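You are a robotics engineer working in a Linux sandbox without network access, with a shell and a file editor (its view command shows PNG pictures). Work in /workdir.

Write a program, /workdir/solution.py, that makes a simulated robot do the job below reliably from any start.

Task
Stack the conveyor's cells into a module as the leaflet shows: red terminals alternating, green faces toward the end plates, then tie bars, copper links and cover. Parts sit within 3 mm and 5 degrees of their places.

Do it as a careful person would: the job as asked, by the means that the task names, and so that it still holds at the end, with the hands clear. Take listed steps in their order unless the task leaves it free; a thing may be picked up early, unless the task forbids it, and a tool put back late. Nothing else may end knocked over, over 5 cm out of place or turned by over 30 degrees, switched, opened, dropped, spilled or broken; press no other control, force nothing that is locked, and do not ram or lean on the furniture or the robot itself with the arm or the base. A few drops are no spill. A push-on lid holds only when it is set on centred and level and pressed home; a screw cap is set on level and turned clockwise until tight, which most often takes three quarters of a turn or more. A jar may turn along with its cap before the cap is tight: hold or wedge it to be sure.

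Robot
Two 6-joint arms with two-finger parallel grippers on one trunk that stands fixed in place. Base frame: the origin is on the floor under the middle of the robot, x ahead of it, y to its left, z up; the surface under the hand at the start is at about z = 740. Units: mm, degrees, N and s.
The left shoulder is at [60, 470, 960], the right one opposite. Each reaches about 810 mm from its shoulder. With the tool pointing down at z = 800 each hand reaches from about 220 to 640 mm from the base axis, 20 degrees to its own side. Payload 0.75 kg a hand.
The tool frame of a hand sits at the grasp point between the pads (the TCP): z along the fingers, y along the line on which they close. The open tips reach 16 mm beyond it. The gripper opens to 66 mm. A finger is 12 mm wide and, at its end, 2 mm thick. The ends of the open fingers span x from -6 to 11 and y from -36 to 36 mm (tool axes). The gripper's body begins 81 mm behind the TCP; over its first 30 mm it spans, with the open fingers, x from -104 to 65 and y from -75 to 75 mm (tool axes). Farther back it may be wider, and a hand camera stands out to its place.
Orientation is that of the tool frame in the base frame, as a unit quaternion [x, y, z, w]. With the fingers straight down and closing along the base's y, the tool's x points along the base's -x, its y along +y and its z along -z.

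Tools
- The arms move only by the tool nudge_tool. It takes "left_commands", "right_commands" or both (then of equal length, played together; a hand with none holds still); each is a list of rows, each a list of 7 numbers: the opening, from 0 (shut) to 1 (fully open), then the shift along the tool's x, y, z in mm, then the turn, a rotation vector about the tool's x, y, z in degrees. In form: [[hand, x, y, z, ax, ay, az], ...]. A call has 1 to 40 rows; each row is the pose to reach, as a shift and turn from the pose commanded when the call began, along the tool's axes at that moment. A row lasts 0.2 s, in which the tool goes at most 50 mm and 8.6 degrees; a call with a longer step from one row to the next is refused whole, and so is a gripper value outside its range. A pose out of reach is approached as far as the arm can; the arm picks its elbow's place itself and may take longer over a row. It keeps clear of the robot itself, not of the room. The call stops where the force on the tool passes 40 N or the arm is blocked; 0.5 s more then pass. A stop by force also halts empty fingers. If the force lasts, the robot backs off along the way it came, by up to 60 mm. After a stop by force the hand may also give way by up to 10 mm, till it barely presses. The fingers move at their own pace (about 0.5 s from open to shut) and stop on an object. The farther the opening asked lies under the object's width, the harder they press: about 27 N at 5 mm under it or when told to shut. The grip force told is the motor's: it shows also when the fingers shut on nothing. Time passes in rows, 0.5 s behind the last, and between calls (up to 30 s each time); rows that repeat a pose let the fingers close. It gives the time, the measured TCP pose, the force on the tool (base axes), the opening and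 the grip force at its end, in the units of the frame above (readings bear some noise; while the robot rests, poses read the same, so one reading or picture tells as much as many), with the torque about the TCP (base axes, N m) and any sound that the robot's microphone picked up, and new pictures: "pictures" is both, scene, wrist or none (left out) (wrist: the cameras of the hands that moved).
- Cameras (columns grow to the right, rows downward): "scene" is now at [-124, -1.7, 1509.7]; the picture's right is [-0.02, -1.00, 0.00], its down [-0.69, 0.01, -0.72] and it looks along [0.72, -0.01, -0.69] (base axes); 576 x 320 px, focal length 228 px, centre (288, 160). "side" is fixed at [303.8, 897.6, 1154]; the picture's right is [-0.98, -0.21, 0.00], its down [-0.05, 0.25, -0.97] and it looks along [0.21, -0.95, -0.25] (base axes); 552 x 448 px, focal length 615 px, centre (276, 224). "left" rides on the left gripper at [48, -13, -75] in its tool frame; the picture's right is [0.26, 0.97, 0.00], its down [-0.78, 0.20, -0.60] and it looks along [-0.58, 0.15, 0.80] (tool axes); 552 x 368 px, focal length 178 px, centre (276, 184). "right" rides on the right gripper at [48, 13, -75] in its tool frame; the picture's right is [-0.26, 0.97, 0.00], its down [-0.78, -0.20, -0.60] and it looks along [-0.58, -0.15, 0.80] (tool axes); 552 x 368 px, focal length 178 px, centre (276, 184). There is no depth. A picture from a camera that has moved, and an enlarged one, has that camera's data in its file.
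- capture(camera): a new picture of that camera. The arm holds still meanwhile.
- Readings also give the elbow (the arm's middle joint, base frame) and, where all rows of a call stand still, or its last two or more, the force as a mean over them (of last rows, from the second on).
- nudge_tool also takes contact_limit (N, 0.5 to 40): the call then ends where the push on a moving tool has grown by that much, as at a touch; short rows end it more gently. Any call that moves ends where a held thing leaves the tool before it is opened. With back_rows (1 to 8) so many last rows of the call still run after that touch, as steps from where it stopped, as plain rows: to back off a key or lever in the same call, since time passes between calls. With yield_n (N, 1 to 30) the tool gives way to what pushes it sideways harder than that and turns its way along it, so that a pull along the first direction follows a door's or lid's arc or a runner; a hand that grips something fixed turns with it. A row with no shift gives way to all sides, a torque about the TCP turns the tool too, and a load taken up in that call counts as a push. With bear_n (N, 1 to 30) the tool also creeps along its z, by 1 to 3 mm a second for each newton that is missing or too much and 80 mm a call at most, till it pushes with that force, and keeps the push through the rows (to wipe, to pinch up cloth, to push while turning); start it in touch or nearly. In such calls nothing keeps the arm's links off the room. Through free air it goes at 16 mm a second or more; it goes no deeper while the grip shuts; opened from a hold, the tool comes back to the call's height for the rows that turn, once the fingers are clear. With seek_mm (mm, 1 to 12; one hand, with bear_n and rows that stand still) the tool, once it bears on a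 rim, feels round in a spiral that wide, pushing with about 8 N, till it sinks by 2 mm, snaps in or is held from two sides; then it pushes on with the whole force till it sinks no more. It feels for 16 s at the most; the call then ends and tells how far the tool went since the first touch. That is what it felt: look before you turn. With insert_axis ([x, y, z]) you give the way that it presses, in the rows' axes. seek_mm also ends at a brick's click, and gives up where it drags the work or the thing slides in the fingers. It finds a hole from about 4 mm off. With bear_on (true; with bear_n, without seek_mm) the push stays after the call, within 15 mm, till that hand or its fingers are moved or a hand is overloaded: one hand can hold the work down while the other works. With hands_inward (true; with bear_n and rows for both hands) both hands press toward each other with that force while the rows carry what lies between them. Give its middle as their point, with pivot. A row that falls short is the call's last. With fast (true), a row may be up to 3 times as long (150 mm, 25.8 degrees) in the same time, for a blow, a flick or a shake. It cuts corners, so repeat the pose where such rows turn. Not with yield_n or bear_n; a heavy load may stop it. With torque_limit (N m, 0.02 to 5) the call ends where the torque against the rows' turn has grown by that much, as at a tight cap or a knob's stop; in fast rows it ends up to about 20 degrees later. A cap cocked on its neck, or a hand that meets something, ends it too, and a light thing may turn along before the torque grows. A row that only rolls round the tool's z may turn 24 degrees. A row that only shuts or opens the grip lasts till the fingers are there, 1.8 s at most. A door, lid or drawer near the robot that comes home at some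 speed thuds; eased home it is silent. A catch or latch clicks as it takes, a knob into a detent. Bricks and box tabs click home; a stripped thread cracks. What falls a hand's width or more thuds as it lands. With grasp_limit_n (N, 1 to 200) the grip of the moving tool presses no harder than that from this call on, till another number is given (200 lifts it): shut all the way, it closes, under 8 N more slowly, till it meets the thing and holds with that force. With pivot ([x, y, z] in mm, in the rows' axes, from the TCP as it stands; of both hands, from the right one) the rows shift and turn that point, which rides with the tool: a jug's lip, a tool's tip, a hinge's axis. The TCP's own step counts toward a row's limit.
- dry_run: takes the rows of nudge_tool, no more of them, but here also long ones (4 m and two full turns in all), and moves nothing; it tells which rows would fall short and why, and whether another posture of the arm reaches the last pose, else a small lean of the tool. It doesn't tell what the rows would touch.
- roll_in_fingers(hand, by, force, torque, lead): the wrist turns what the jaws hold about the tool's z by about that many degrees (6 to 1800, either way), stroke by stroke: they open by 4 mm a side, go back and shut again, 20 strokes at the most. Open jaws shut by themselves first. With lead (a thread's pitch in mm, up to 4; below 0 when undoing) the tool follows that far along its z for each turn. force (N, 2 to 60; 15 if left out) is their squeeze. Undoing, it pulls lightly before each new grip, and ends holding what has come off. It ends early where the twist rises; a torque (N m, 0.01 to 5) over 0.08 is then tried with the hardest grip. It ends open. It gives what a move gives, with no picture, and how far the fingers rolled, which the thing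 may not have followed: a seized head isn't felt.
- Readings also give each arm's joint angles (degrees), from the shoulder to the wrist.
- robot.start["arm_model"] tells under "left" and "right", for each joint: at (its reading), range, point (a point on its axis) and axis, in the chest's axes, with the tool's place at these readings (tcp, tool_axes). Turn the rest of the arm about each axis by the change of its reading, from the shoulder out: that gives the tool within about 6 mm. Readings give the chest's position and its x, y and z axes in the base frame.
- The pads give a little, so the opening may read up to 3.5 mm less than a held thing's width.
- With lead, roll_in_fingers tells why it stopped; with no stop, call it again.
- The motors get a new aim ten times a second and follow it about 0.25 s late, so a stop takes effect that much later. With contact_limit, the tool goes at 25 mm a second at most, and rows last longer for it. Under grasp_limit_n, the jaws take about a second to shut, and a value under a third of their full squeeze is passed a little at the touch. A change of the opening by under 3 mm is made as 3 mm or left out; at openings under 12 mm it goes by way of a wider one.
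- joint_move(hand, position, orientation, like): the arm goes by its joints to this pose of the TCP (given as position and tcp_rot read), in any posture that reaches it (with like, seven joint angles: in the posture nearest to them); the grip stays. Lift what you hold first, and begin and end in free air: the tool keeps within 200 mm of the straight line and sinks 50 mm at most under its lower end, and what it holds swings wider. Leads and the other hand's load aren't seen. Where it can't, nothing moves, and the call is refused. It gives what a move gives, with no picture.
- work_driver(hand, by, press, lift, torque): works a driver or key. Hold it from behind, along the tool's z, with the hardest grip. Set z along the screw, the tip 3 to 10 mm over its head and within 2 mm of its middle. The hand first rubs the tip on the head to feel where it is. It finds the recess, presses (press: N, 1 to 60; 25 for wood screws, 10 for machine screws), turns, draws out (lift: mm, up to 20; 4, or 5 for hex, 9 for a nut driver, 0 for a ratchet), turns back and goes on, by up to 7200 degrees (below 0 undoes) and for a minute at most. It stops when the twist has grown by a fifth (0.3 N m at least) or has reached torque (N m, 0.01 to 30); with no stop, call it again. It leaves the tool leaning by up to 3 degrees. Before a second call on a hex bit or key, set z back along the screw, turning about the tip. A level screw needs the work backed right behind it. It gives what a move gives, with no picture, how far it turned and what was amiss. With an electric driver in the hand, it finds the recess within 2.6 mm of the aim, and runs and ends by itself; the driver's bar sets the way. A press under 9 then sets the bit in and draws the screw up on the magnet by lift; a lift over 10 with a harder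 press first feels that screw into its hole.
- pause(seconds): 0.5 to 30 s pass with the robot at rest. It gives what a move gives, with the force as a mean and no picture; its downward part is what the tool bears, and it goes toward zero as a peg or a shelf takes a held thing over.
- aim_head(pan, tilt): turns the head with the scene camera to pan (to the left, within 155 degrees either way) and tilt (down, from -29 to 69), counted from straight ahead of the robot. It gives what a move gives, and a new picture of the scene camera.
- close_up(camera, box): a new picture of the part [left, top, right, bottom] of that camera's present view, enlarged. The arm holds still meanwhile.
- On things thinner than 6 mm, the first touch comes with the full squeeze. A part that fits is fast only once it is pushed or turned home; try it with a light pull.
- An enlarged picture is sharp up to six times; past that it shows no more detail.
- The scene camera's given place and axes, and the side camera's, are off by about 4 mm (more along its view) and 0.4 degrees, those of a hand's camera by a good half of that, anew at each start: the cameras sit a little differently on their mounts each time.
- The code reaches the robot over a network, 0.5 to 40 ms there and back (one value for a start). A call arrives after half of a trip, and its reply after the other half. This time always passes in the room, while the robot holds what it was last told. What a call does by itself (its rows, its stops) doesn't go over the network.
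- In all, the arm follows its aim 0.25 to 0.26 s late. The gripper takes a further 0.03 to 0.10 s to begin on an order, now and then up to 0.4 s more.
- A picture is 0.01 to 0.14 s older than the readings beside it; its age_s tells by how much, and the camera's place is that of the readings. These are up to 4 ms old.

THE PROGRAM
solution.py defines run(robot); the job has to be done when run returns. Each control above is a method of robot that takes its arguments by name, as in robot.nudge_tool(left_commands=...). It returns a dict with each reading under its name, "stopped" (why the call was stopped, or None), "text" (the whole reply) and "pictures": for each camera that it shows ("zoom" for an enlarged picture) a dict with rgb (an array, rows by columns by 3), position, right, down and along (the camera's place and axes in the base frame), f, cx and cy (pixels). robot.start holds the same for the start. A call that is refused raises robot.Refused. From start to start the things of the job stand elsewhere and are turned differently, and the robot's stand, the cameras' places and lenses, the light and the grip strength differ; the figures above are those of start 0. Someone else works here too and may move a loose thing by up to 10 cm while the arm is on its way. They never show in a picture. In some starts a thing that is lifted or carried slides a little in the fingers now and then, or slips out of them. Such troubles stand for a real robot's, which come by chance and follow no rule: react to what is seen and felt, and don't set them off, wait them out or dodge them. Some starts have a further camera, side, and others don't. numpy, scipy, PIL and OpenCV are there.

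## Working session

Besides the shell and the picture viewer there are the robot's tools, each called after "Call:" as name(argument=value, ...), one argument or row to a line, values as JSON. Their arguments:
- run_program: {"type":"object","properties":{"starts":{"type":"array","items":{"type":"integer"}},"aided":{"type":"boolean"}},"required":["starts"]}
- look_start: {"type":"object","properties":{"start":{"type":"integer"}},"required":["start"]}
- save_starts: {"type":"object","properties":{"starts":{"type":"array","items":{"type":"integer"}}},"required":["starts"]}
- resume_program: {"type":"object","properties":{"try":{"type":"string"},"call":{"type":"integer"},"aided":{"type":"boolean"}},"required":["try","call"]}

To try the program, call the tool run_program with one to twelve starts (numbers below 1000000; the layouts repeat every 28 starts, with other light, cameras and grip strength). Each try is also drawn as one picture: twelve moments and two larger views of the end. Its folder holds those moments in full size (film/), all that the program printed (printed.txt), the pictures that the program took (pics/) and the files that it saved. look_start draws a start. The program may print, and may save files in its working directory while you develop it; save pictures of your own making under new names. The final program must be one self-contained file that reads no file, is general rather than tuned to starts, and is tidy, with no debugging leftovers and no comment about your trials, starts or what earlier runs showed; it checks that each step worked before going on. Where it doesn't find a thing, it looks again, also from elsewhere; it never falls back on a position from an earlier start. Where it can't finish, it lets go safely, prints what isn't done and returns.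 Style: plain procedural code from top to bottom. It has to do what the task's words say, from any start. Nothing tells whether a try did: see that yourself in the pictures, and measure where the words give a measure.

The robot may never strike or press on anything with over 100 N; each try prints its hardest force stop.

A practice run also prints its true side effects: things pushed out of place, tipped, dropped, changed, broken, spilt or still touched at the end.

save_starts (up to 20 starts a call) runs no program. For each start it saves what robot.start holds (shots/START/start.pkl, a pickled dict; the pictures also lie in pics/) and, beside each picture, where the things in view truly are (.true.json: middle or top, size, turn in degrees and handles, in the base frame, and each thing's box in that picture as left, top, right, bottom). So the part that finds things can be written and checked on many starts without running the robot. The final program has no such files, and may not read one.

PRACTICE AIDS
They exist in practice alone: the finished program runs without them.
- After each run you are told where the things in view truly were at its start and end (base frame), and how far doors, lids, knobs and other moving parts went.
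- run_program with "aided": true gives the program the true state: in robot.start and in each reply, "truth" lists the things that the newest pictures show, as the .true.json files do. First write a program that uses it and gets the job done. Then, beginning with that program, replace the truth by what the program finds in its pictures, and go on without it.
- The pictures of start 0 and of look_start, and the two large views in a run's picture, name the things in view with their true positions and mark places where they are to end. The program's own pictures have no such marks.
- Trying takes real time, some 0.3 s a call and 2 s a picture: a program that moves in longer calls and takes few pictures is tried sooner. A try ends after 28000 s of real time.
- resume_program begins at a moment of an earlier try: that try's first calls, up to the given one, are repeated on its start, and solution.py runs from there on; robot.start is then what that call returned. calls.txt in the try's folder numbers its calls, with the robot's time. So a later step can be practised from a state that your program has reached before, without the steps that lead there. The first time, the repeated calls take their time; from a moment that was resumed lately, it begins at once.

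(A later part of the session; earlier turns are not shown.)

```bash
cd /workdir && cat harness.py sim.py build.py sm.sh offline.py; ls runs | tail -20
```

```text
import sys, pickle, traceback, base64, zlib, io, time
np.set_printoptions(suppress=True, linewidth=200, precision=2)
KINDS = {k.name: k for k in (BASE, CELL, PLATE, BAR, LINK, COVER)}
LOG, PICS, MARKS, JOBS = [], [], {}, []
class Counted:
    def __init__(s, robot, calls): s.r, s.calls, s.Refused, s.start, s.time, s.wall, s.t0 = robot, calls, robot.Refused, robot.start, 0, {}, time.time()
    def __getattr__(s, name):
        def call(**kw):
            s.calls += 1
            t0 = time.time()
            reply = getattr(s.r, name)(**kw)
            s.wall[name] = s.wall.get(name, 0) + time.time() - t0
            s.time = reply.get('time_s', s.time)
            extra = [l for l in reply.get('text', '').splitlines() if not l.startswith(('time_s', 'left_', 'right_', 'chest', 'head pan', 'left joints', 'right joints', 'stops so'))]
            if extra and 'time_s' in reply: print('   >>', s.calls, name, ' | '.join(extra)[:400])
            return reply
        return call
class Pk(pickle.Pickler):
    def persistent_id(s, o):
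        if isinstance(o, Counted): return 'robot'
        if isinstance(o, SimpleNamespace) and KINDS.get(getattr(o, 'name', None)) is o: return o.name
        if isinstance(o, np.ndarray) and o.ndim == 3 and o.size > 50000: return 'none'
class Unpk(pickle.Unpickler):
    def persistent_load(s, i): return ROBOT if i == 'robot' else KINDS.get(i)
def mark(job, label):
    b = io.BytesIO(); Pk(b).dump(job)
    while label in MARKS: label += "'"
    MARKS[label] = (ROBOT.calls, b.getvalue()); JOBS[:] = [job]
    print('== %s call %d t %.0f wall %.0f cpu %.0f' % (label, ROBOT.calls, ROBOT.time, time.time() - ROBOT.t0, time.process_time()), {k: round(v) for k, v in ROBOT.wall.items()})
def keep(tag, pic, **more):
    PICS.append(dict(tag=tag, call=ROBOT.calls, **{k: v for k, v in pic.items() if k not in ('smooth', 'maps', 'rgb', 'mask')}, **more,
                     png=cv2.imencode('.jpg', pic['rgb'], [1, 95])[1], maskpng=cv2.imencode('.png', pic['mask'].astype(np.uint8))[1] if 'mask' in pic else None))
real_run = run
def one_thread():
    import ctypes, os
    print('env', {k: v for k, v in os.environ.items() if 'THREAD' in k}, cv2.getNumThreads(), os.cpu_count())
        lib = ctypes.CDLL(path)
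        for name in ('scipy_openblas_set_num_threads64_', 'scipy_openblas_set_num_threads'):
            if hasattr(lib, name): print(name, getattr(lib, name.replace('set', 'get'))()); getattr(lib, name)(1)
    cv2.setNumThreads(1)
def run(robot):
    global ROBOT
    ROBOT = Counted(robot, RESUME[0] if RESUME else 0)
    out, sys.stdout = sys.stdout, open('out.txt', 'w', buffering=1)
    try:
        try: one_thread()
        except Exception as e: print(e)
        if RESUME: go_on(Unpk(io.BytesIO(zlib.decompress(base64.b64decode(RESUME[1])))).load())
        else: real_run(ROBOT)
    except Exception:
        traceback.print_exc(file=sys.stdout); out.write('EXC ' + traceback.format_exc().splitlines()[-1][:150] + '\n')
    finally:
        if JOBS: mark(JOBS[0], 'end')
        sys.stdout.close(); sys.stdout = out
        pickle.dump(MARKS, open('marks.pkl', 'wb')); pickle.dump((LOG, PICS), open('log.pkl', 'wb'))
"""kinematic simulation of go_on on surveyed states: sim.py start[:seed]..."""
import sys, os, contextlib, traceback
from offline import *
import job as J, find as F, hand as H, plan as PL, move as M
from a12b import torque
MODS=(J,F,H,PL,M)
def patch(name,f):
    for m in MODS:
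        if hasattr(m,name): setattr(m,name,f)
def state(s,rng):
    for pre,label in (('027','seen'),('025','seen'),('022','end'),('024','s0')):
        if os.path.exists('runs/%s_start%s'%(pre,s)):
            job=load_job('runs/%s_start%s'%(pre,s),label); break
    for t in job.things:
        t.failures=[]; t.moved=False; t.green=bool(t.green)
        if t.kind is CELL: t.pose[2,3]=BELT
    job.robot=SimpleNamespace(Refused=KeyboardInterrupt); job.lost=[]; job.searched=True; job.greens=2; job.slots=slots(job); job.stack=[]
    job.conveyor=job.furniture[0][1][0]; job.furniture.append((pose(),np.array([ROBOT_DECK])))
    cells=loose(job,CELL); row = [cell.pose[1, 3] for cell in cells]
    lanes = [cell.pose @ pose((x, 0, 0), turn(yaw * Z)) for cell in cells for x in range(-75, 76, 25) for yaw in (0, 180)]
    job.lanes = np.array([lane for lane in lanes if min(row) - 5 < lane[1, 3] < max(row) + 5])
    if pre=='022': job.table[0,0]=-193
    for a in job.arms:
        a.error=rng.normal(size=15)*np.r_[.7,.6,.6,1.6,1,1.6,0,0,0,0,0,0,4,4,2]; a.true=SAG+PLAY*rng.normal(size=6)*0.4; a.limit=rng.uniform(11.4,12.2)
        a.offset=pose(); a.q=reading_for(a,park_pose(a)); a.parked=True; a.held=None; a.gap=66; a.bias=SAG.copy(); a.adrift=False
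    job.floor=None; job.rng=rng; job.calls=0; job.rows=0; job.worst=99; job.reply={'left_force':0,'right_force':0,'left_finger_force':0,'right_finger_force':0}
    return job
def note(job,reply=None):
    for arm in job.arms:
        if arm.held: arm.held.pose=tool(arm)@arm.grip
def send(job,arm,commands):
    commands=np.array(commands); noise=job.rng.normal(size=6)*JITTER*0.8; job.calls+=1+len(commands)//40; job.rows+=len(commands); path=[]
    sag=centres(SimpleNamespace(**{**vars(arm),'bias':arm.true}),commands)-commands
    for c,s in zip(commands,sag):
        q=np.clip(arm.q,c-s+noise-PLAY,c-s+noise+PLAY)
        if q[1]<arm.q[1] and torque(q*[1,0,1,1,1,1]+[0,arm.q[1],0,0,0,0],load(arm))>arm.limit: q[1]=arm.q[1]
        if arm.held and job.floor is not None:
            below=job.floor-(tool(arm,q)@arm.grip)[2,3]
            if below>0: q[1]+=below/slopes(arm)[2,1]
        arm.q=q; path.append(q)
    if strain(np.array(path)).max()>6: print('STRAIN',np.array(path)[strain(np.array(path)).argmax()].round())
    if len(commands)>12 and job.floor is None:
        height=relief(job,apart_from(job.things,arm.held))[0]; T=tool(arm,np.array(path))
        room=headroom(height,T,np.vstack([HAND_POINTS,finger_points(arm.gap)[::2]]))
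        if arm.held: room=np.minimum(room,headroom(height,T,apply(arm.grip,shell(arm.held.kind.body,20))))
        if room[3:-4].min()<0: print('HIT',room.round().tolist())
    note(job)
def jump(job,arm,q): arm.q=q.copy(); arm.adrift=False; return True
def set_gap(job,arm,gap): arm.opening=gap/66; arm.gap=gap if gap else job.width; job.calls+=1
def sight(job,arm,thing): arm.gap=arm.opening*66; thing.pose=moved(thing.pose,job.rng.normal(size=6)*(1.2,1.2,0.3,0,0,0.3)); return True
def sight_held(job,arm,pic):
    if job.rng.random()<0.05: arm.grip=inv(tool(arm))@lifted(arm.held.pose,-4); note(job)
    return True
real=dict(take=H.take,lower=H.lower,insert=H.insert)
def take(job,arm,thing,grasp): job.width=grasp.width; job.floor=None; arm.gap=grasp.gap; real['take'](job,arm,thing,grasp)
def lower(job,arm,goal):
    job.floor=goal[2,3]
    try: return real['lower'](job,arm,goal)
    finally: job.floor=None
def sight_module(job,arm,mates,points): job.floor=job.seat
def insert(job,arm,slot,seat):
    job.seat=seat[2,3]
    try: real['insert'](job,arm,slot,seat)
    finally: job.floor=None
def search(job):
    job.searched=True
    for t in job.lost: t.pose=upright(t.pose,level_under(job,t.pose))
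    job.things+=job.lost; job.lost=[]
for n,f in dict(note=note,send=send,jump=jump,set_gap=set_gap,sight=sight,sight_held=sight_held,take=take,lower=lower,insert=insert,sight_module=sight_module,
                search=search,inspect=lambda *a:True,wrist_picture=lambda *a:None).items(): patch(n,f)
J.LAST=20
if __name__=='__main__':
  for arg in sys.argv[1:]:
    s,seed=(arg+':0').split(':')[:2]; job=state(s,np.random.default_rng(int(seed)*100+int(s)))
    t0=time.time(); buf=io.StringIO(); LOG.clear()
    with contextlib.redirect_stdout(buf):
        try: J.go_on(job)
        except Exception: traceback.print_exc(file=buf); print('EXC')
    open('tmp/sim%s.txt'%arg,'w').write(buf.getvalue()); out=[]; n_=0
    for l in buf.getvalue().splitlines():
        if l.startswith('PLAN'):
            n_+=1; w=l.split(); n='C' if 'cell' in l else 'P' if 'plate' in l else 'B' if 'bar' in l else 'K' if 'link' in l else 'V'; last=n+':'+' '.join(w[1:5])
            if int(w[2][1:])>19: out.append(last)
        elif l.startswith(('NO','Not','EXC','carry:','set_down:','park:','give_up','lower:','HIT','STRAIN')): out.append('<%s> %s'%(last,l[:50]))
    print('**',arg,'%.0fs'%(time.time()-t0),len(job.stack),'legs',n_,'calls',job.calls,' | '.join(out)[:900],flush=True)
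"""build.py [-final] [-resume runs/NNN_startS label] files...  -> solution.py"""
import sys,re,pickle,base64,zlib
args=sys.argv[1:]; final='-final' in args; args=[a for a in args if a!='-final']; state=''
if '-resume' in args:
    i=args.index('-resume'); run,label=args[i+1:i+3]; del args[i:i+3]
    marks=pickle.load(open(run+'/marks.pkl','rb')); calls,blob=marks[label]
    state='RESUME=(%d,%r)\n'%(calls,base64.b64encode(zlib.compress(blob))); print('resume at call',calls)
out=[]
for f in args:
    lines=[l for l in open(f) if not re.match(r'from (vis|arm|models|body|see|move|plan|task|hand|find|job) import',l)]
    out.append(''.join(l for l in lines if not(final and '#dbg' in l)))
if not final: out.append((state or 'RESUME=None\n')+open('harness.py').read())
open('solution.py','w').write('\n'.join(out))
#!/bin/sh
# sm.sh run start : condensed log
grep -E '^==|PLAN|RESULT|STOP|>>|LOST|FOUND|FAILED|not seen|Error|Not done|carry:|TUCK|NO PLAN|^[a-z_]+: ' runs/$1_start$2/out.txt | sed -E 's/ \{.*//; s/ wall.*//; s/  +/ /g; s/travel (left|right).*TUCK/TUCK/' | cut -c1-110 | awk '/^==/{printf "\n%s %s:", $2, $4; next} /^PLAN/{sub(/PLAN/,""); sub(/ (cell|end plate|tie bar|copper link|cover) \[.*/,""); printf "%s;", $0; next} /RESULT/{sub(/.*RESULT [a-z ]*/,""); printf " R %s;", $0; next} />>/{n++; if(n<4||!/out of reach/) printf "\n   %s\n", $0; next} {printf " {%s}", $0}' | cut -c1-${3:-700}
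echo
"""offline helpers: job from a run's mark"""
import builtins, pickle, io, time
builtins.LOG=[]; builtins.keep=lambda *a,**k:None; builtins.mark=lambda *a:None
from job import *
from dev import load_run, overlay, save, mont
np.set_printoptions(suppress=True,linewidth=200,precision=2)
KINDS={k.name:k for k in (BASE,CELL,PLATE,BAR,LINK,COVER)}
class Unpk(pickle.Unpickler):
    def persistent_load(s,i): return KINDS.get(i)
def load_job(run,label): return Unpk(io.BytesIO(pickle.load(open(run+'/marks.pkl','rb'))[label][1])).load()
def show(run,calls,cols=3,sc=0.75,over=True,kinds=None):
    LOG,P=load_run(run); ims=[]
    for p in P:
        if p['call'] in calls:
            im=p['rgb'].copy(); th=[(KINDS[n],T) for n,T in p['things']]
            if over:
                for k,T in th:
                    if kinds is None or k.name in kinds: im=overlay(p,k,T,[(U,j.boxes) for j,U in th if U is not T],im=im)
            ims.append((im,'%s %d'%(p['tag'],p['call'])))
    save('tmp/m.png',mont([i[0] for i in ims],cols,[i[1] for i in ims],sc))
def calls(run): return [(p['tag'][0],p['call']) for p in pickle.load(open(run+'/log.pkl','rb'))[1]]
025_start11
025_start14
025_start16
025_start17
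025_start18
025_start20
025_start22
025_start23
025_start25
025_start8
025_start9
026_start15
026_start6
026_start8
026_start9
027_start11
027_start12
027_start4
027_start5
028_start0
```

```bash
cd /workdir && ./mk && python3 lint.py 2>&1 | tail -5; mkdir -p bak8 && cp vis.py models.py arm.py see.py move.py plan.py hand.py find.py job.py bak8/; (OMP_NUM_THREADS=1 OPENBLAS_NUM_THREADS=1 nohup nice -n 19 python3 sim.py 1 2 3 6 7 8 9 10 13 14 15 16 17 18 19 20 21 23 24 25 26 > tmp/simall.txt 2>&1 &)
```

```text
undefined ROBOT in keep
undefined ROBOT in run
unused []
unused local persistent_id {'s'}
unused local persistent_load {'s'}
```

Call:
run_program(
  starts=[4,5,11,13],
)

```text
start 4: the program ran to its end; ended at 1148 s after 517 calls; force stops 0; side effects: none; picture: runs/029_start4/film.png
truly, at the start (base frame, mm): green-faced short cell middle [333.0, 267.0, 842.0], turned -180.0 degrees; short cell middle [405.0, 267.0, 842.0], turned -180.0 degrees; short cell middle [477.0, 267.0, 842.0], turned -180.0 degrees; short cell middle [549.0, 267.0, 842.0], turned -180.0 degrees; short cell middle [333.0, 433.0, 842.0], turned -180.0 degrees; short cell middle [405.0, 433.0, 842.0], turned -180.0 degrees; short cell middle [549.0, 433.0, 842.0], turned -180.0 degrees; green-faced short cell middle [477.0, 433.0, 842.0], turned -180.0 degrees; eared end plate middle [664.0, -132.0, 802.0], turned 8.0 degrees; tie bar middle [404.0, -341.0, 745.0], turned -85.0 degrees; eared end plate middle [643.0, 83.0, 802.0], turned -4.0 degrees; tie bar middle [473.0, -335.0, 745.0], turned -82.0 degrees; copper link middle [287.0, -246.0, 745.0], turned 93.0 degrees; copper link middle [318.0, -388.0, 745.0], turned -42.0 degrees; copper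 link middle [408.0, -579.0, 745.0], turned -176.0 degrees; copper link middle [296.0, -50.0, 745.0], turned -77.0 degrees
truly, at the end (base frame, mm): green-faced short cell middle [454.0, -135.0, 816.0], turned -90.0 degrees; short cell middle [454.0, -108.0, 816.0], turned 90.0 degrees; short cell middle [454.0, -82.0, 816.0], turned -90.0 degrees; short cell middle [454.0, -55.0, 816.0], turned 90.0 degrees; short cell middle [453.0, -29.0, 816.0], turned -90.0 degrees; short cell middle [453.0, -2.0, 816.0], turned 90.0 degrees; short cell middle [453.0, 25.0, 816.0], turned -90.0 degrees; green-faced short cell middle [453.0, 119.0, 777.0], turned -95.0 degrees; eared end plate middle [664.0, -132.0, 802.0], turned 8.0 degrees; tie bar middle [404.0, -341.0, 745.0], turned -85.0 degrees; eared end plate middle [454.0, -157.0, 826.0], turned -90.0 degrees; tie bar middle [473.0, -335.0, 745.0], turned -82.0 degrees; copper link middle [287.0, -246.0, 745.0], turned 93.0 degrees; copper link middle [318.0, -388.0, 745.0], turned -42.0 degrees; copper link middle [408.0, -579.0, 745.0], turned -176.0 degrees; copper link middle [296.0, -50.0, 745.0], turned -77.0 degrees

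start 5: the program ran to its end; ended at 1399 s after 822 calls; force stops 0; side effects: none; picture: runs/029_start5/film.png
truly, at the start (base frame, mm): green-faced short cell middle [333.0, 67.0, 842.0], turned -180.0 degrees; short cell middle [405.0, 67.0, 842.0], turned -180.0 degrees; short cell middle [477.0, 67.0, 842.0], turned -180.0 degrees; short cell middle [549.0, 67.0, 842.0], turned -180.0 degrees; short cell middle [333.0, 233.0, 842.0], turned -180.0 degrees; short cell middle [405.0, 233.0, 842.0], turned -180.0 degrees; short cell middle [549.0, 233.0, 842.0], turned -180.0 degrees; green-faced short cell middle [477.0, 233.0, 842.0], turned -180.0 degrees; eared end plate middle [661.0, -292.0, 802.0], turned -11.0 degrees; tie bar middle [388.0, -544.0, 745.0], turned -92.0 degrees; eared end plate middle [598.0, -120.0, 802.0], turned -2.0 degrees; tie bar middle [430.0, -648.0, 745.0], turned -91.0 degrees; copper link middle [582.0, -260.0, 745.0], turned 63.0 degrees; copper link middle [444.0, -451.0, 745.0], turned -113.0 degrees; copper link middle [316.0, -762.0, 745.0], turned -42.0 degrees; copper link middle [302.0, -521.0, 745.0], turned -81.0 degrees
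truly, at the end (base frame, mm): green-faced short cell middle [454.0, -334.0, 816.0], turned -90.0 degrees; short cell middle [453.0, -308.0, 816.0], turned 90.0 degrees; short cell middle [454.0, -281.0, 816.0], turned -90.0 degrees; short cell middle [453.0, -174.0, 816.0], turned -90.0 degrees; short cell middle [453.0, -255.0, 816.0], turned 90.0 degrees; short cell middle [452.0, -228.0, 816.0], turned -90.0 degrees; short cell middle [453.0, -201.0, 816.0], turned 90.0 degrees; green-faced short cell middle [454.0, -147.0, 816.0], turned 90.0 degrees; eared end plate middle [454.0, -357.0, 826.0], turned 90.0 degrees; tie bar middle [479.0, -240.0, 862.0], turned -90.0 degrees; eared end plate middle [454.0, -123.0, 826.0], turned -90.0 degrees; tie bar middle [428.0, -239.0, 862.0], turned -90.0 degrees; copper link middle [397.0, -187.0, 864.0], turned 91.0 degrees; copper link middle [509.0, -215.0, 864.0], turned -91.0 degrees; copper link middle [398.0, -294.0, 864.0], turned -89.0 degrees; copper link middle [509.0, -268.0, 864.0], turned -87.0 degrees

start 11: the program ran to its end; ended at 1244 s after 682 calls; force stops 0; side effects: none; picture: runs/029_start11/film.png
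truly, at the start (base frame, mm): green-faced short cell middle [333.0, 117.0, 842.0], turned -180.0 degrees; short cell middle [405.0, 117.0, 842.0], turned -180.0 degrees; short cell middle [477.0, 117.0, 842.0], turned -180.0 degrees; short cell middle [549.0, 117.0, 842.0], turned -180.0 degrees; short cell middle [333.0, 283.0, 842.0], turned -180.0 degrees; short cell middle [405.0, 283.0, 842.0], turned -180.0 degrees; short cell middle [549.0, 283.0, 842.0], turned -180.0 degrees; green-faced short cell middle [477.0, 283.0, 842.0], turned -180.0 degrees; eared end plate middle [637.0, -291.0, 802.0], turned -25.0 degrees; tie bar middle [402.0, -621.0, 745.0], turned 87.0 degrees; eared end plate middle [621.0, -85.0, 802.0], turned 27.0 degrees; tie bar middle [479.0, -534.0, 745.0], turned -91.0 degrees; copper link middle [310.0, -467.0, 745.0], turned -83.0 degrees; copper link middle [275.0, -156.0, 745.0], turned 63.0 degrees; copper link middle [333.0, -630.0, 745.0], turned -122.0 degrees; copper link middle [330.0, -699.0, 745.0], turned 144.0 degrees
truly, at the end (base frame, mm): green-faced short cell middle [452.0, -285.0, 816.0], turned -90.0 degrees; short cell middle [453.0, -258.0, 816.0], turned 90.0 degrees; short cell middle [452.0, -205.0, 816.0], turned 90.0 degrees; short cell middle [454.0, -178.0, 816.0], turned -90.0 degrees; short cell middle [454.0, -232.0, 816.0], turned -90.0 degrees; short cell middle [453.0, -151.0, 816.0], turned 90.0 degrees; short cell middle [453.0, -124.0, 816.0], turned -90.0 degrees; green-faced short cell middle [453.0, -97.0, 816.0], turned 90.0 degrees; eared end plate middle [453.0, -307.0, 826.0], turned -90.0 degrees; tie bar middle [428.0, -189.0, 861.0], turned 90.0 degrees; eared end plate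 middle [453.0, -73.0, 826.0], turned -90.0 degrees; tie bar middle [480.0, -190.0, 861.0], turned -90.0 degrees; copper link middle [310.0, -467.0, 745.0], turned -83.0 degrees; copper link middle [278.0, -719.0, 745.0], turned -90.0 degrees; copper link middle [333.0, -630.0, 745.0], turned -122.0 degrees; copper link middle [330.0, -699.0, 745.0], turned 144.0 degrees

start 13: the program ran to its end; ended at 1232 s after 568 calls; force stops 0; side effects: none; picture: runs/029_start13/film.png
truly, at the start (base frame, mm): green-faced short cell middle [333.0, 267.0, 842.0], turned -180.0 degrees; short cell middle [405.0, 267.0, 842.0], turned -180.0 degrees; short cell middle [477.0, 267.0, 842.0], turned -180.0 degrees; short cell middle [549.0, 267.0, 842.0], turned -180.0 degrees; short cell middle [333.0, 433.0, 842.0], turned -180.0 degrees; short cell middle [405.0, 433.0, 842.0], turned -180.0 degrees; short cell middle [549.0, 433.0, 842.0], turned -180.0 degrees; green-faced short cell middle [477.0, 433.0, 842.0], turned -180.0 degrees; eared end plate middle [655.0, -98.0, 802.0], turned 8.0 degrees; tie bar middle [400.0, -355.0, 745.0], turned -90.0 degrees; eared end plate middle [634.0, 103.0, 802.0], turned -2.0 degrees; tie bar middle [446.0, -377.0, 745.0], turned -88.0 degrees; copper link middle [281.0, -426.0, 745.0], turned -117.0 degrees; copper link middle [302.0, -101.0, 745.0], turned 56.0 degrees; copper link middle [291.0, -351.0, 745.0], turned 17.0 degrees; copper link middle [318.0, -519.0, 745.0], turned 113.0 degrees
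truly, at the end (base frame, mm): green-faced short cell middle [452.0, -134.0, 816.0], turned -90.0 degrees; short cell middle [454.0, -108.0, 816.0], turned 90.0 degrees; short cell middle [371.0, 305.0, 811.0], turned -94.0 degrees; short cell middle [454.0, -81.0, 816.0], turned -90.0 degrees; short cell middle [454.0, -55.0, 816.0], turned 90.0 degrees; short cell middle [453.0, -28.0, 816.0], turned -90.0 degrees; short cell middle [453.0, -1.0, 816.0], turned 90.0 degrees; green-faced short cell middle [477.0, 433.0, 842.0], turned -180.0 degrees; eared end plate middle [454.0, -156.0, 826.0], turned 90.0 degrees; tie bar middle [400.0, -355.0, 745.0], turned -90.0 degrees; eared end plate middle [634.0, 103.0, 802.0], turned -2.0 degrees; tie bar middle [446.0, -377.0, 745.0], turned -88.0 degrees; copper link middle [281.0, -426.0, 745.0], turned -117.0 degrees; copper link middle [302.0, -101.0, 745.0], turned 56.0 degrees; copper link middle [291.0, -351.0, 745.0], turned 17.0 degrees; copper link middle [318.0, -519.0, 745.0], turned 113.0 degrees
```

```bash
cd /workdir; cat tmp/simall.txt | cut -c1-600; for s in 4 5; do echo "#### $s"; ./sm.sh 029 $s 900; done
```

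```text
** 1 20s 20 legs 30 calls 548 <C:l c5 L15 q23>50Ht11/50> HIT [22.0, 52.0, 67.0, 67.0, 68.0, 69.0, 70.0, 70.
** 2 23s 18 legs 26 calls 468 <K:r c6 L8 q34>11> Not done, as these parts are missing: copper link,
** 3 25s 18 legs 27 calls 489 <K:r c6 L8 q36>15> Not done, as these parts are missing: copper link,
** 6 27s 20 legs 28 calls 502 P:r c30 L52a20 q60H>64H(167,-31,0) | P:r c21 L38xa10 q46H>52(-133,27,0)
** 7 26s 20 legs 29 calls 554 <C:l c4 L8 q19>43Ht11/64> HIT [20.0, 50.0, 65.0, 65.0, 66.0, 67.0, 67.0, 68. | P:l c23 L45a20 q47H>51H(-152,-103,0)
** 8 16s 20 legs 28 calls 500 P:r c21 L52xa10 q56H>64H(128,-227,0) | <C:l c5 L23 q30>52Ht11/52> HIT [18.0, 48.0, 63.0, 63.0, 64.0, 64.0, 65.0, 65.
** 9 21s 20 legs 32 calls 602 P:r c35 L52a30 q56H>59H(167,-16,0)
** 10 18s 20 legs 28 calls 467 <C:l c5 L23 q30>51Ht11/52> HIT [22.0, 51.0, 66.0, 67.0, 67.0, 67.0, 68.0, 68.
** 13 30s 20 legs 26 calls 487 P:r c28 L52xa10 q57H>63H(132,-521,0) | <C:l c4 L8 q20>50Ht11/55> HIT [20.0, 50.0, 65.0, 66.0, 67.0, 69.0, 70.0, 71.
** 14 19s 20 legs 31 calls 541 
** 15 17s 20 legs 28 calls 530 P:r c23 L60a10 q60H>63H(187,-79,0) | <C:l c5 L23 q30>51Ht11/52> HIT [21.0, 51.0, 66.0, 66.0, 66.0, 67.0, 67.0, 67.
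** 16 21s 20 legs 31 calls 558 <C:r c5 L23 q21>50Ht11/53> HIT [36.0, 63.0, 103.0, 129.0, 143.0, 143.0, 144.0
** 17 16s 20 legs 28 calls 559 P:r c35 L60a30 q57H>61H(171,-217,0)
** 18 20s 20 legs 31 calls 547 P:r c22 L52a10 q56H>60H(187,-52,0)
** 19 20s 20 legs 31 calls 545 P:r c27 L52a20 q59H>64H(147,-44,0) | <C:r c4 L8 q20>51Ht11/49> HIT [37.0, 63.0, 103.0, 130.0, 143.0, 144.0, 144.0
** 20 10s 7 legs 12 calls 232 <C:r c7 L23 q40H>54Ht11/45> Not done, as these parts are missing: cell, cell, 
** 21 24s 20 legs 29 calls 543 P:r c39 L60xa20 q58H>64(67,-511,0) | <C:l c5 L15 q26>52Ht11/47> HIT [19.0, 49.0, 64.0, 64.0, 64.0, 65.0, 65.0, 66.
** 23 20s 20 legs 30 calls 508 P:r c20 L52xa10 q58H>63H(130,-205,0) | <C:l c5 L23 q30>52Ht11/48> HIT [18.0, 48.0, 63.0, 63.0, 63.0, 64.0, 64.0, 65.
** 24 15s 20 legs 29 calls 600 P:r c28 L60a20 q60H>63H(187,-109,0) | <C:l c5 L15 q24>50Ht11/53> HIT [14.0, 33.0, 61.0, 79.0, 89.0, 89.0, 90.0, 91.
** 25 21s 20 legs 32 calls 524 P:r c20 L52a10 q53H>57H(170,-67,0) | <C:r c4 L8 q21>49Ht11/51> HIT [39.0, 65.0, 106.0, 132.0, 146.0, 146.0, 147.0
** 26 29s 20 legs 31 calls 577 P:r c33 L52xa20 q57H>62H(107,-201,0) | C:l c20 L38a11 q53H>56H(-153,99,0)
#### 4

start 0:
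seen 9:
s0 44: l c14 L52x q54H>60H(-33,-40,24); r c4 L8 q45>39; R 0.91 [0.64 0.09 0.06];
s1 86:
p 86: l c10 L15 q2>51H(-33,20,24); r c8 L8a5 q45H>54Ht11/42; R 0.88 [ 0.5 -0. -0.13];
s2 144: l c11 L45 q37>62Ht11/39; R 0.85 [ 0.56 -0.46 -0.03];
s3 169: l c8 L30 q22>56Ht11/44; R 0.88 [ 0.38 -1.33 -0.12];
s4 212: l c7 L15 q45H>55Ht11/41; R 0.85 [ 0.52 -1.72 -0.28];
s5 239: l c5 L15 q-4>49Ht11/54; R 0.88 [-0.18 -2.06 -0.11];
s6 274: l c4 L8 q8>47Ht11/56; R 0.85 [ 0.24 -1.88 -0.91];
s7 297: l c4 L8 q31>42Ht11/65; R 0.85 [ 0.25 -1.73 -1.18];
s8 337: l c4 L8 q19>48Ht11/55; {carry: as the cell lies in the fingers, its seat is out of reach} {FAILED} {set_down: there is no free way for the hand} {LOST cell [482.6 54.98 789.6 ]} {view_from: the viewpoint is out of reach} {view_from: the viewpoint is out of reach} {view_from: the viewpoint is out of reach} {view_from: the viewpoint is out of reach} {view_from: the viewpoint is out of reach} {view_from: the viewpoint is out of reach} {view_from: the viewpoint is out of reach} {view_from: the viewpoint is out of reach} {view_from: the viewpoint is out of reach} {view_from: the viewpoint is out of reach} {view_from: the viewpoint is out of reach} {view_from: the viewpoint is out of reach} {build: no cell could be put in its place} {Not done, as these parts are missing: cell, end plate, tie bar, tie bar, copper link, copper link, copper link}
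end 517:

#### 5

start 0:
seen 9: {view_from: the viewpoint is out of reach} {view_from: the viewpoint is out of reach}
s0 38: r c11 L45x q40>31(-173,23,0); r c4 L8 q11>22; R 0.92 [ 0.78 -0.25 0.18];
s1 80: r c14 L45a10 q50H>54(28,-457,0); r c9 L8x q53>24(-172,-457,0); {LOST copper link [ 581.85 -265.59 740. ]} {carry: the copper link is no longer there} {FAILED} {FOUND copper link [ 644.98 -333.01 740. ] 0.96 [ 63.13 -67.42 0. 0. 0. -22.93]}
p 102: r c9 L30 q37H>44t11/66; R 0.9 [ 0.54 -0.24 0.18];
s2 124: l c9 L30 q27>54H(-173,83,0); r c4 L8 q22>31t11/86; R 0.88 [ 0.13 -0.52 0.26];
s3 162: l c11 L30 q37H>54H(-173,83,0); r c4 L8 q22>25t11/96; R 0.84 [ 0.49 -0.1 -0.19];
s4 201: l c9 L8 q7>36H(-121,307,50); r c7 L23 q41H>46Ht11/60; R 0.86 [ 0.57 -0.82 0.15];
s5 249: l c9 L8 q16>27(-121,307,50); r c7 L23 q41H>50Ht11/54; R 0.81 [-0.23 -1.04 0.42];
s6 301: l c11 L30 q36H>54H(-173,83,0); r c4 L8 q23>42Ht11/65; R 0.84 [-0.32 -1.75 0.25];
s7 364: l c12 L37 q49H>52H(-153,83,0); r c4 L8 q25>37Ht11/75; R 0.82 [-0.98 -1.72 0.09];
s8 411: l c9 L30 q24>54H(-173,83,0); r c4 L8 q16>41Ht11/67; R 0.88 [-0.24 -1.33 0.72];
s9 463: r c4 L8 q29>44; R 0.95 [0.77 0.29 0.01];
s10 493: r c4 L8 q23>32; R 0.88 [-0.29 2.82 0.27]; {carry: the tie bar is off its place} {FAILED} r c5 L15 q26>26; R 0.92 [-0.21 0.78 -0.03];
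s11 556: r c4 L8 q31>25; R 0.91 [0.65 0.79 0.02];
s12 576: r c7 L8 q18>40; R 0.85 [-0.88 -1.39 -1.89];
s13 614: r c6 L8 q28>35; R 0.8 [-0.43 -2.08 -0.51];
s14 643: r c6 L15 q18>29; R 0.7 [ 0.11 -0.96 1.83];
s15 663: r c6 L8 q19>27; R 0.79 [0.33 0.41 0.25];
s16 690: r c7 L15 q56>18; R 0.87 [-0.81 -1.21 0.55];
s17 717: r c6 L8 q24>21; R 0.51 [ 0.46 -1.53 1.58];
s18 741: r c6 L8 q33>12; R 0.88 [ 0.99 -0.55 0.26];
s19 774: r c4 L8 q49>27; R 0.61 [-0.16 -0.82 -0.63];
end 822:
```

```bash
cd /workdir && for s in 11 13; do echo "#### $s"; ./sm.sh 029 $s 900; done
```

```text
#### 11

start 0:
seen 9: {view_from: the viewpoint is out of reach}
s0 40: r c9 L45 q44>8; R 0.93 [ 0.6 -0.02 0.06];
s1 75: r c30 L38x q50H>10(-94,-232,0); { TUCK}
p 94: r c11 L30 q47H>50H(-33,38,24); r c4 L8 q29>25t11/95; R 0.9 [-0.77 -0.26 -0.03];
s2 134: l c11 L8 q28>28(-119,308,50); r c11 L30 q47H>54H(-13,38,24); r c4 L8 q32>28t11/91; R 0.89 [-0.03 -0.61 0.1 ];
s3 188: l c12 L45 q27>56H(-33,68,24); r c4 L8 q33>31t11/86; R 0.83 [ 0.3 -0.55 0.51];
s4 251: r c9 L8 q32>26(-174,-531,0); l c10 L15 q36H>51H(-153,99,0); r c4 L8 q33>42Ht11/65; R 0.83 [-0.95 -0.77 0.12];
s5 319: l c11 L15a5 q46H>51H(-153,99,0); r c4 L8 q33>37Ht11/74; R 0.82 [ 0.11 -1.69 0.32];
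s6 381: l c9 L15 q11>51H(-153,99,0); r c4 L8 q25>41Ht11/67; R 0.88 [-0.23 -1.82 0.21];
s7 426: l c10 L15 q34H>51H(-153,99,0); r c4 L8 q33>45Ht11/59; R 0.82 [-0.67 -1.69 0.49];
s8 484: l c8 L37 q41>58Ht11/42; R 0.82 [-0.41 -1.47 0.04];
s9 524: r c4 L8 q8>43; R 0.93 [-0.2 -0.42 0.25];
s10 565: r c4 L8 q34>39; R 0.9 [ 0.27 2.15 -0.14];
s11 616: r c4 L8 q27>30; R 0.9 [0.39 0.57 0.01];
s12 681: {NO PLAN copper link [ 281.84 -723.3 740. ]} {build: no copper link could be put in its place} {Not done, as these parts are missing: copper link, copper link, copper link, copper link, copper link, copper }
end 682:

#### 13

start 0:
seen 9:
s0 42: r c13 L45x q54H>58H(109,-194,0); r c5 L0 q46>34; R 0.89 [0.41 0.1 0.11];
s1 91:
p 91: l c10 L8 q5>48H(-153,43,0); r c7 L8 q39H>42Ht11/65; R 0.85 [-1.07 1.35 -0.02];
s2 144: l c10 L8 q15>38H(-153,43,0); r c7 L8 q39H>45Ht8/60; R 0.81 [ 0.21 1.32 -0.67];
s3 222: l c8 L30 q24>57Ht11/42;
    >> 231 nudge_tool stopped in row 18 (left hand): the held thing left the tool; the commanded pose is now the 
 {STOP [ 385.7 249.25 1021.67] [ 27.73 24.78 66.64 12.94 114.18 29.77] 0.0} {carry: the part has slipped out of the fingers} {FAILED} {LOST cell [381.83 253.3 927.99]} {view_from: the viewpoint is out of reach} {view_from: the viewpoint is out of reach} {view_from: the viewpoint is out of reach} {view_from: the viewpoint is out of reach} {view_from: the viewpoint is out of reach} {view_from: the viewpoint is out of reach} l c10 L30 q36H>57Ht11/42; R 0.88 [ 0.33 -0.22 -0.32];
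s4 342: l c5 L23 q2>52Ht11/49;
    >> 352 nudge_tool stopped in row 24 (left hand): the held thing left the tool; the commanded pose is now the 
 {STOP [449.46 -20.07 916.66] [ 55.07 46.21 48.76 -13.94 65.25 -125.27] 0.0} {carry: the part has slipped out of the fingers} {FAILED} {LOST cell [455.02 -38.1 824.93]} {view_from: the viewpoint is out of reach} {view_from: the viewpoint is out of reach} {view_from: the viewpoint is out of reach} {FOUND cell [458.27 -23.59 764. ] 0.51 [ 3.24 14.51 -60.93 11.31 -0.6 -11.17]} {view_from: the viewpoint is out of reach} {view_from: the viewpoint is out of reach} {view_from: the viewpoint is out of reach} r c8 L23a5 q45H>50Ht11/52; {carry: the cell stands otherwise than thought} {FAILED} l c20 L37a11 q47H>51Ht8/56; R 0.87 [ 0.32 -0.75 -0.3 ];
s5 449: l c5 L15 q9>50Ht11/52; R 0.88 [ 0.11 -1.39 -0.24];
s6 475: l c4 L8 q33>48Ht11/54; R 0.85 [ 0.35 -1.5 -0.52];
s7 501: {view_from: the viewpoint is out of reach} {view_from: the viewpoint is out of reach} {view_from: the viewpoint is out of reach} {view_from: the viewpoint is out of reach} {view_from: the viewpoint is out of reach} {view_from: the viewpoint is out of reach} {build: no cell could be put in its place} {Not done, as these parts are missing: cell, cell, end plate, tie bar, tie bar, copper link, copper link, coppe}
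end 568:
```

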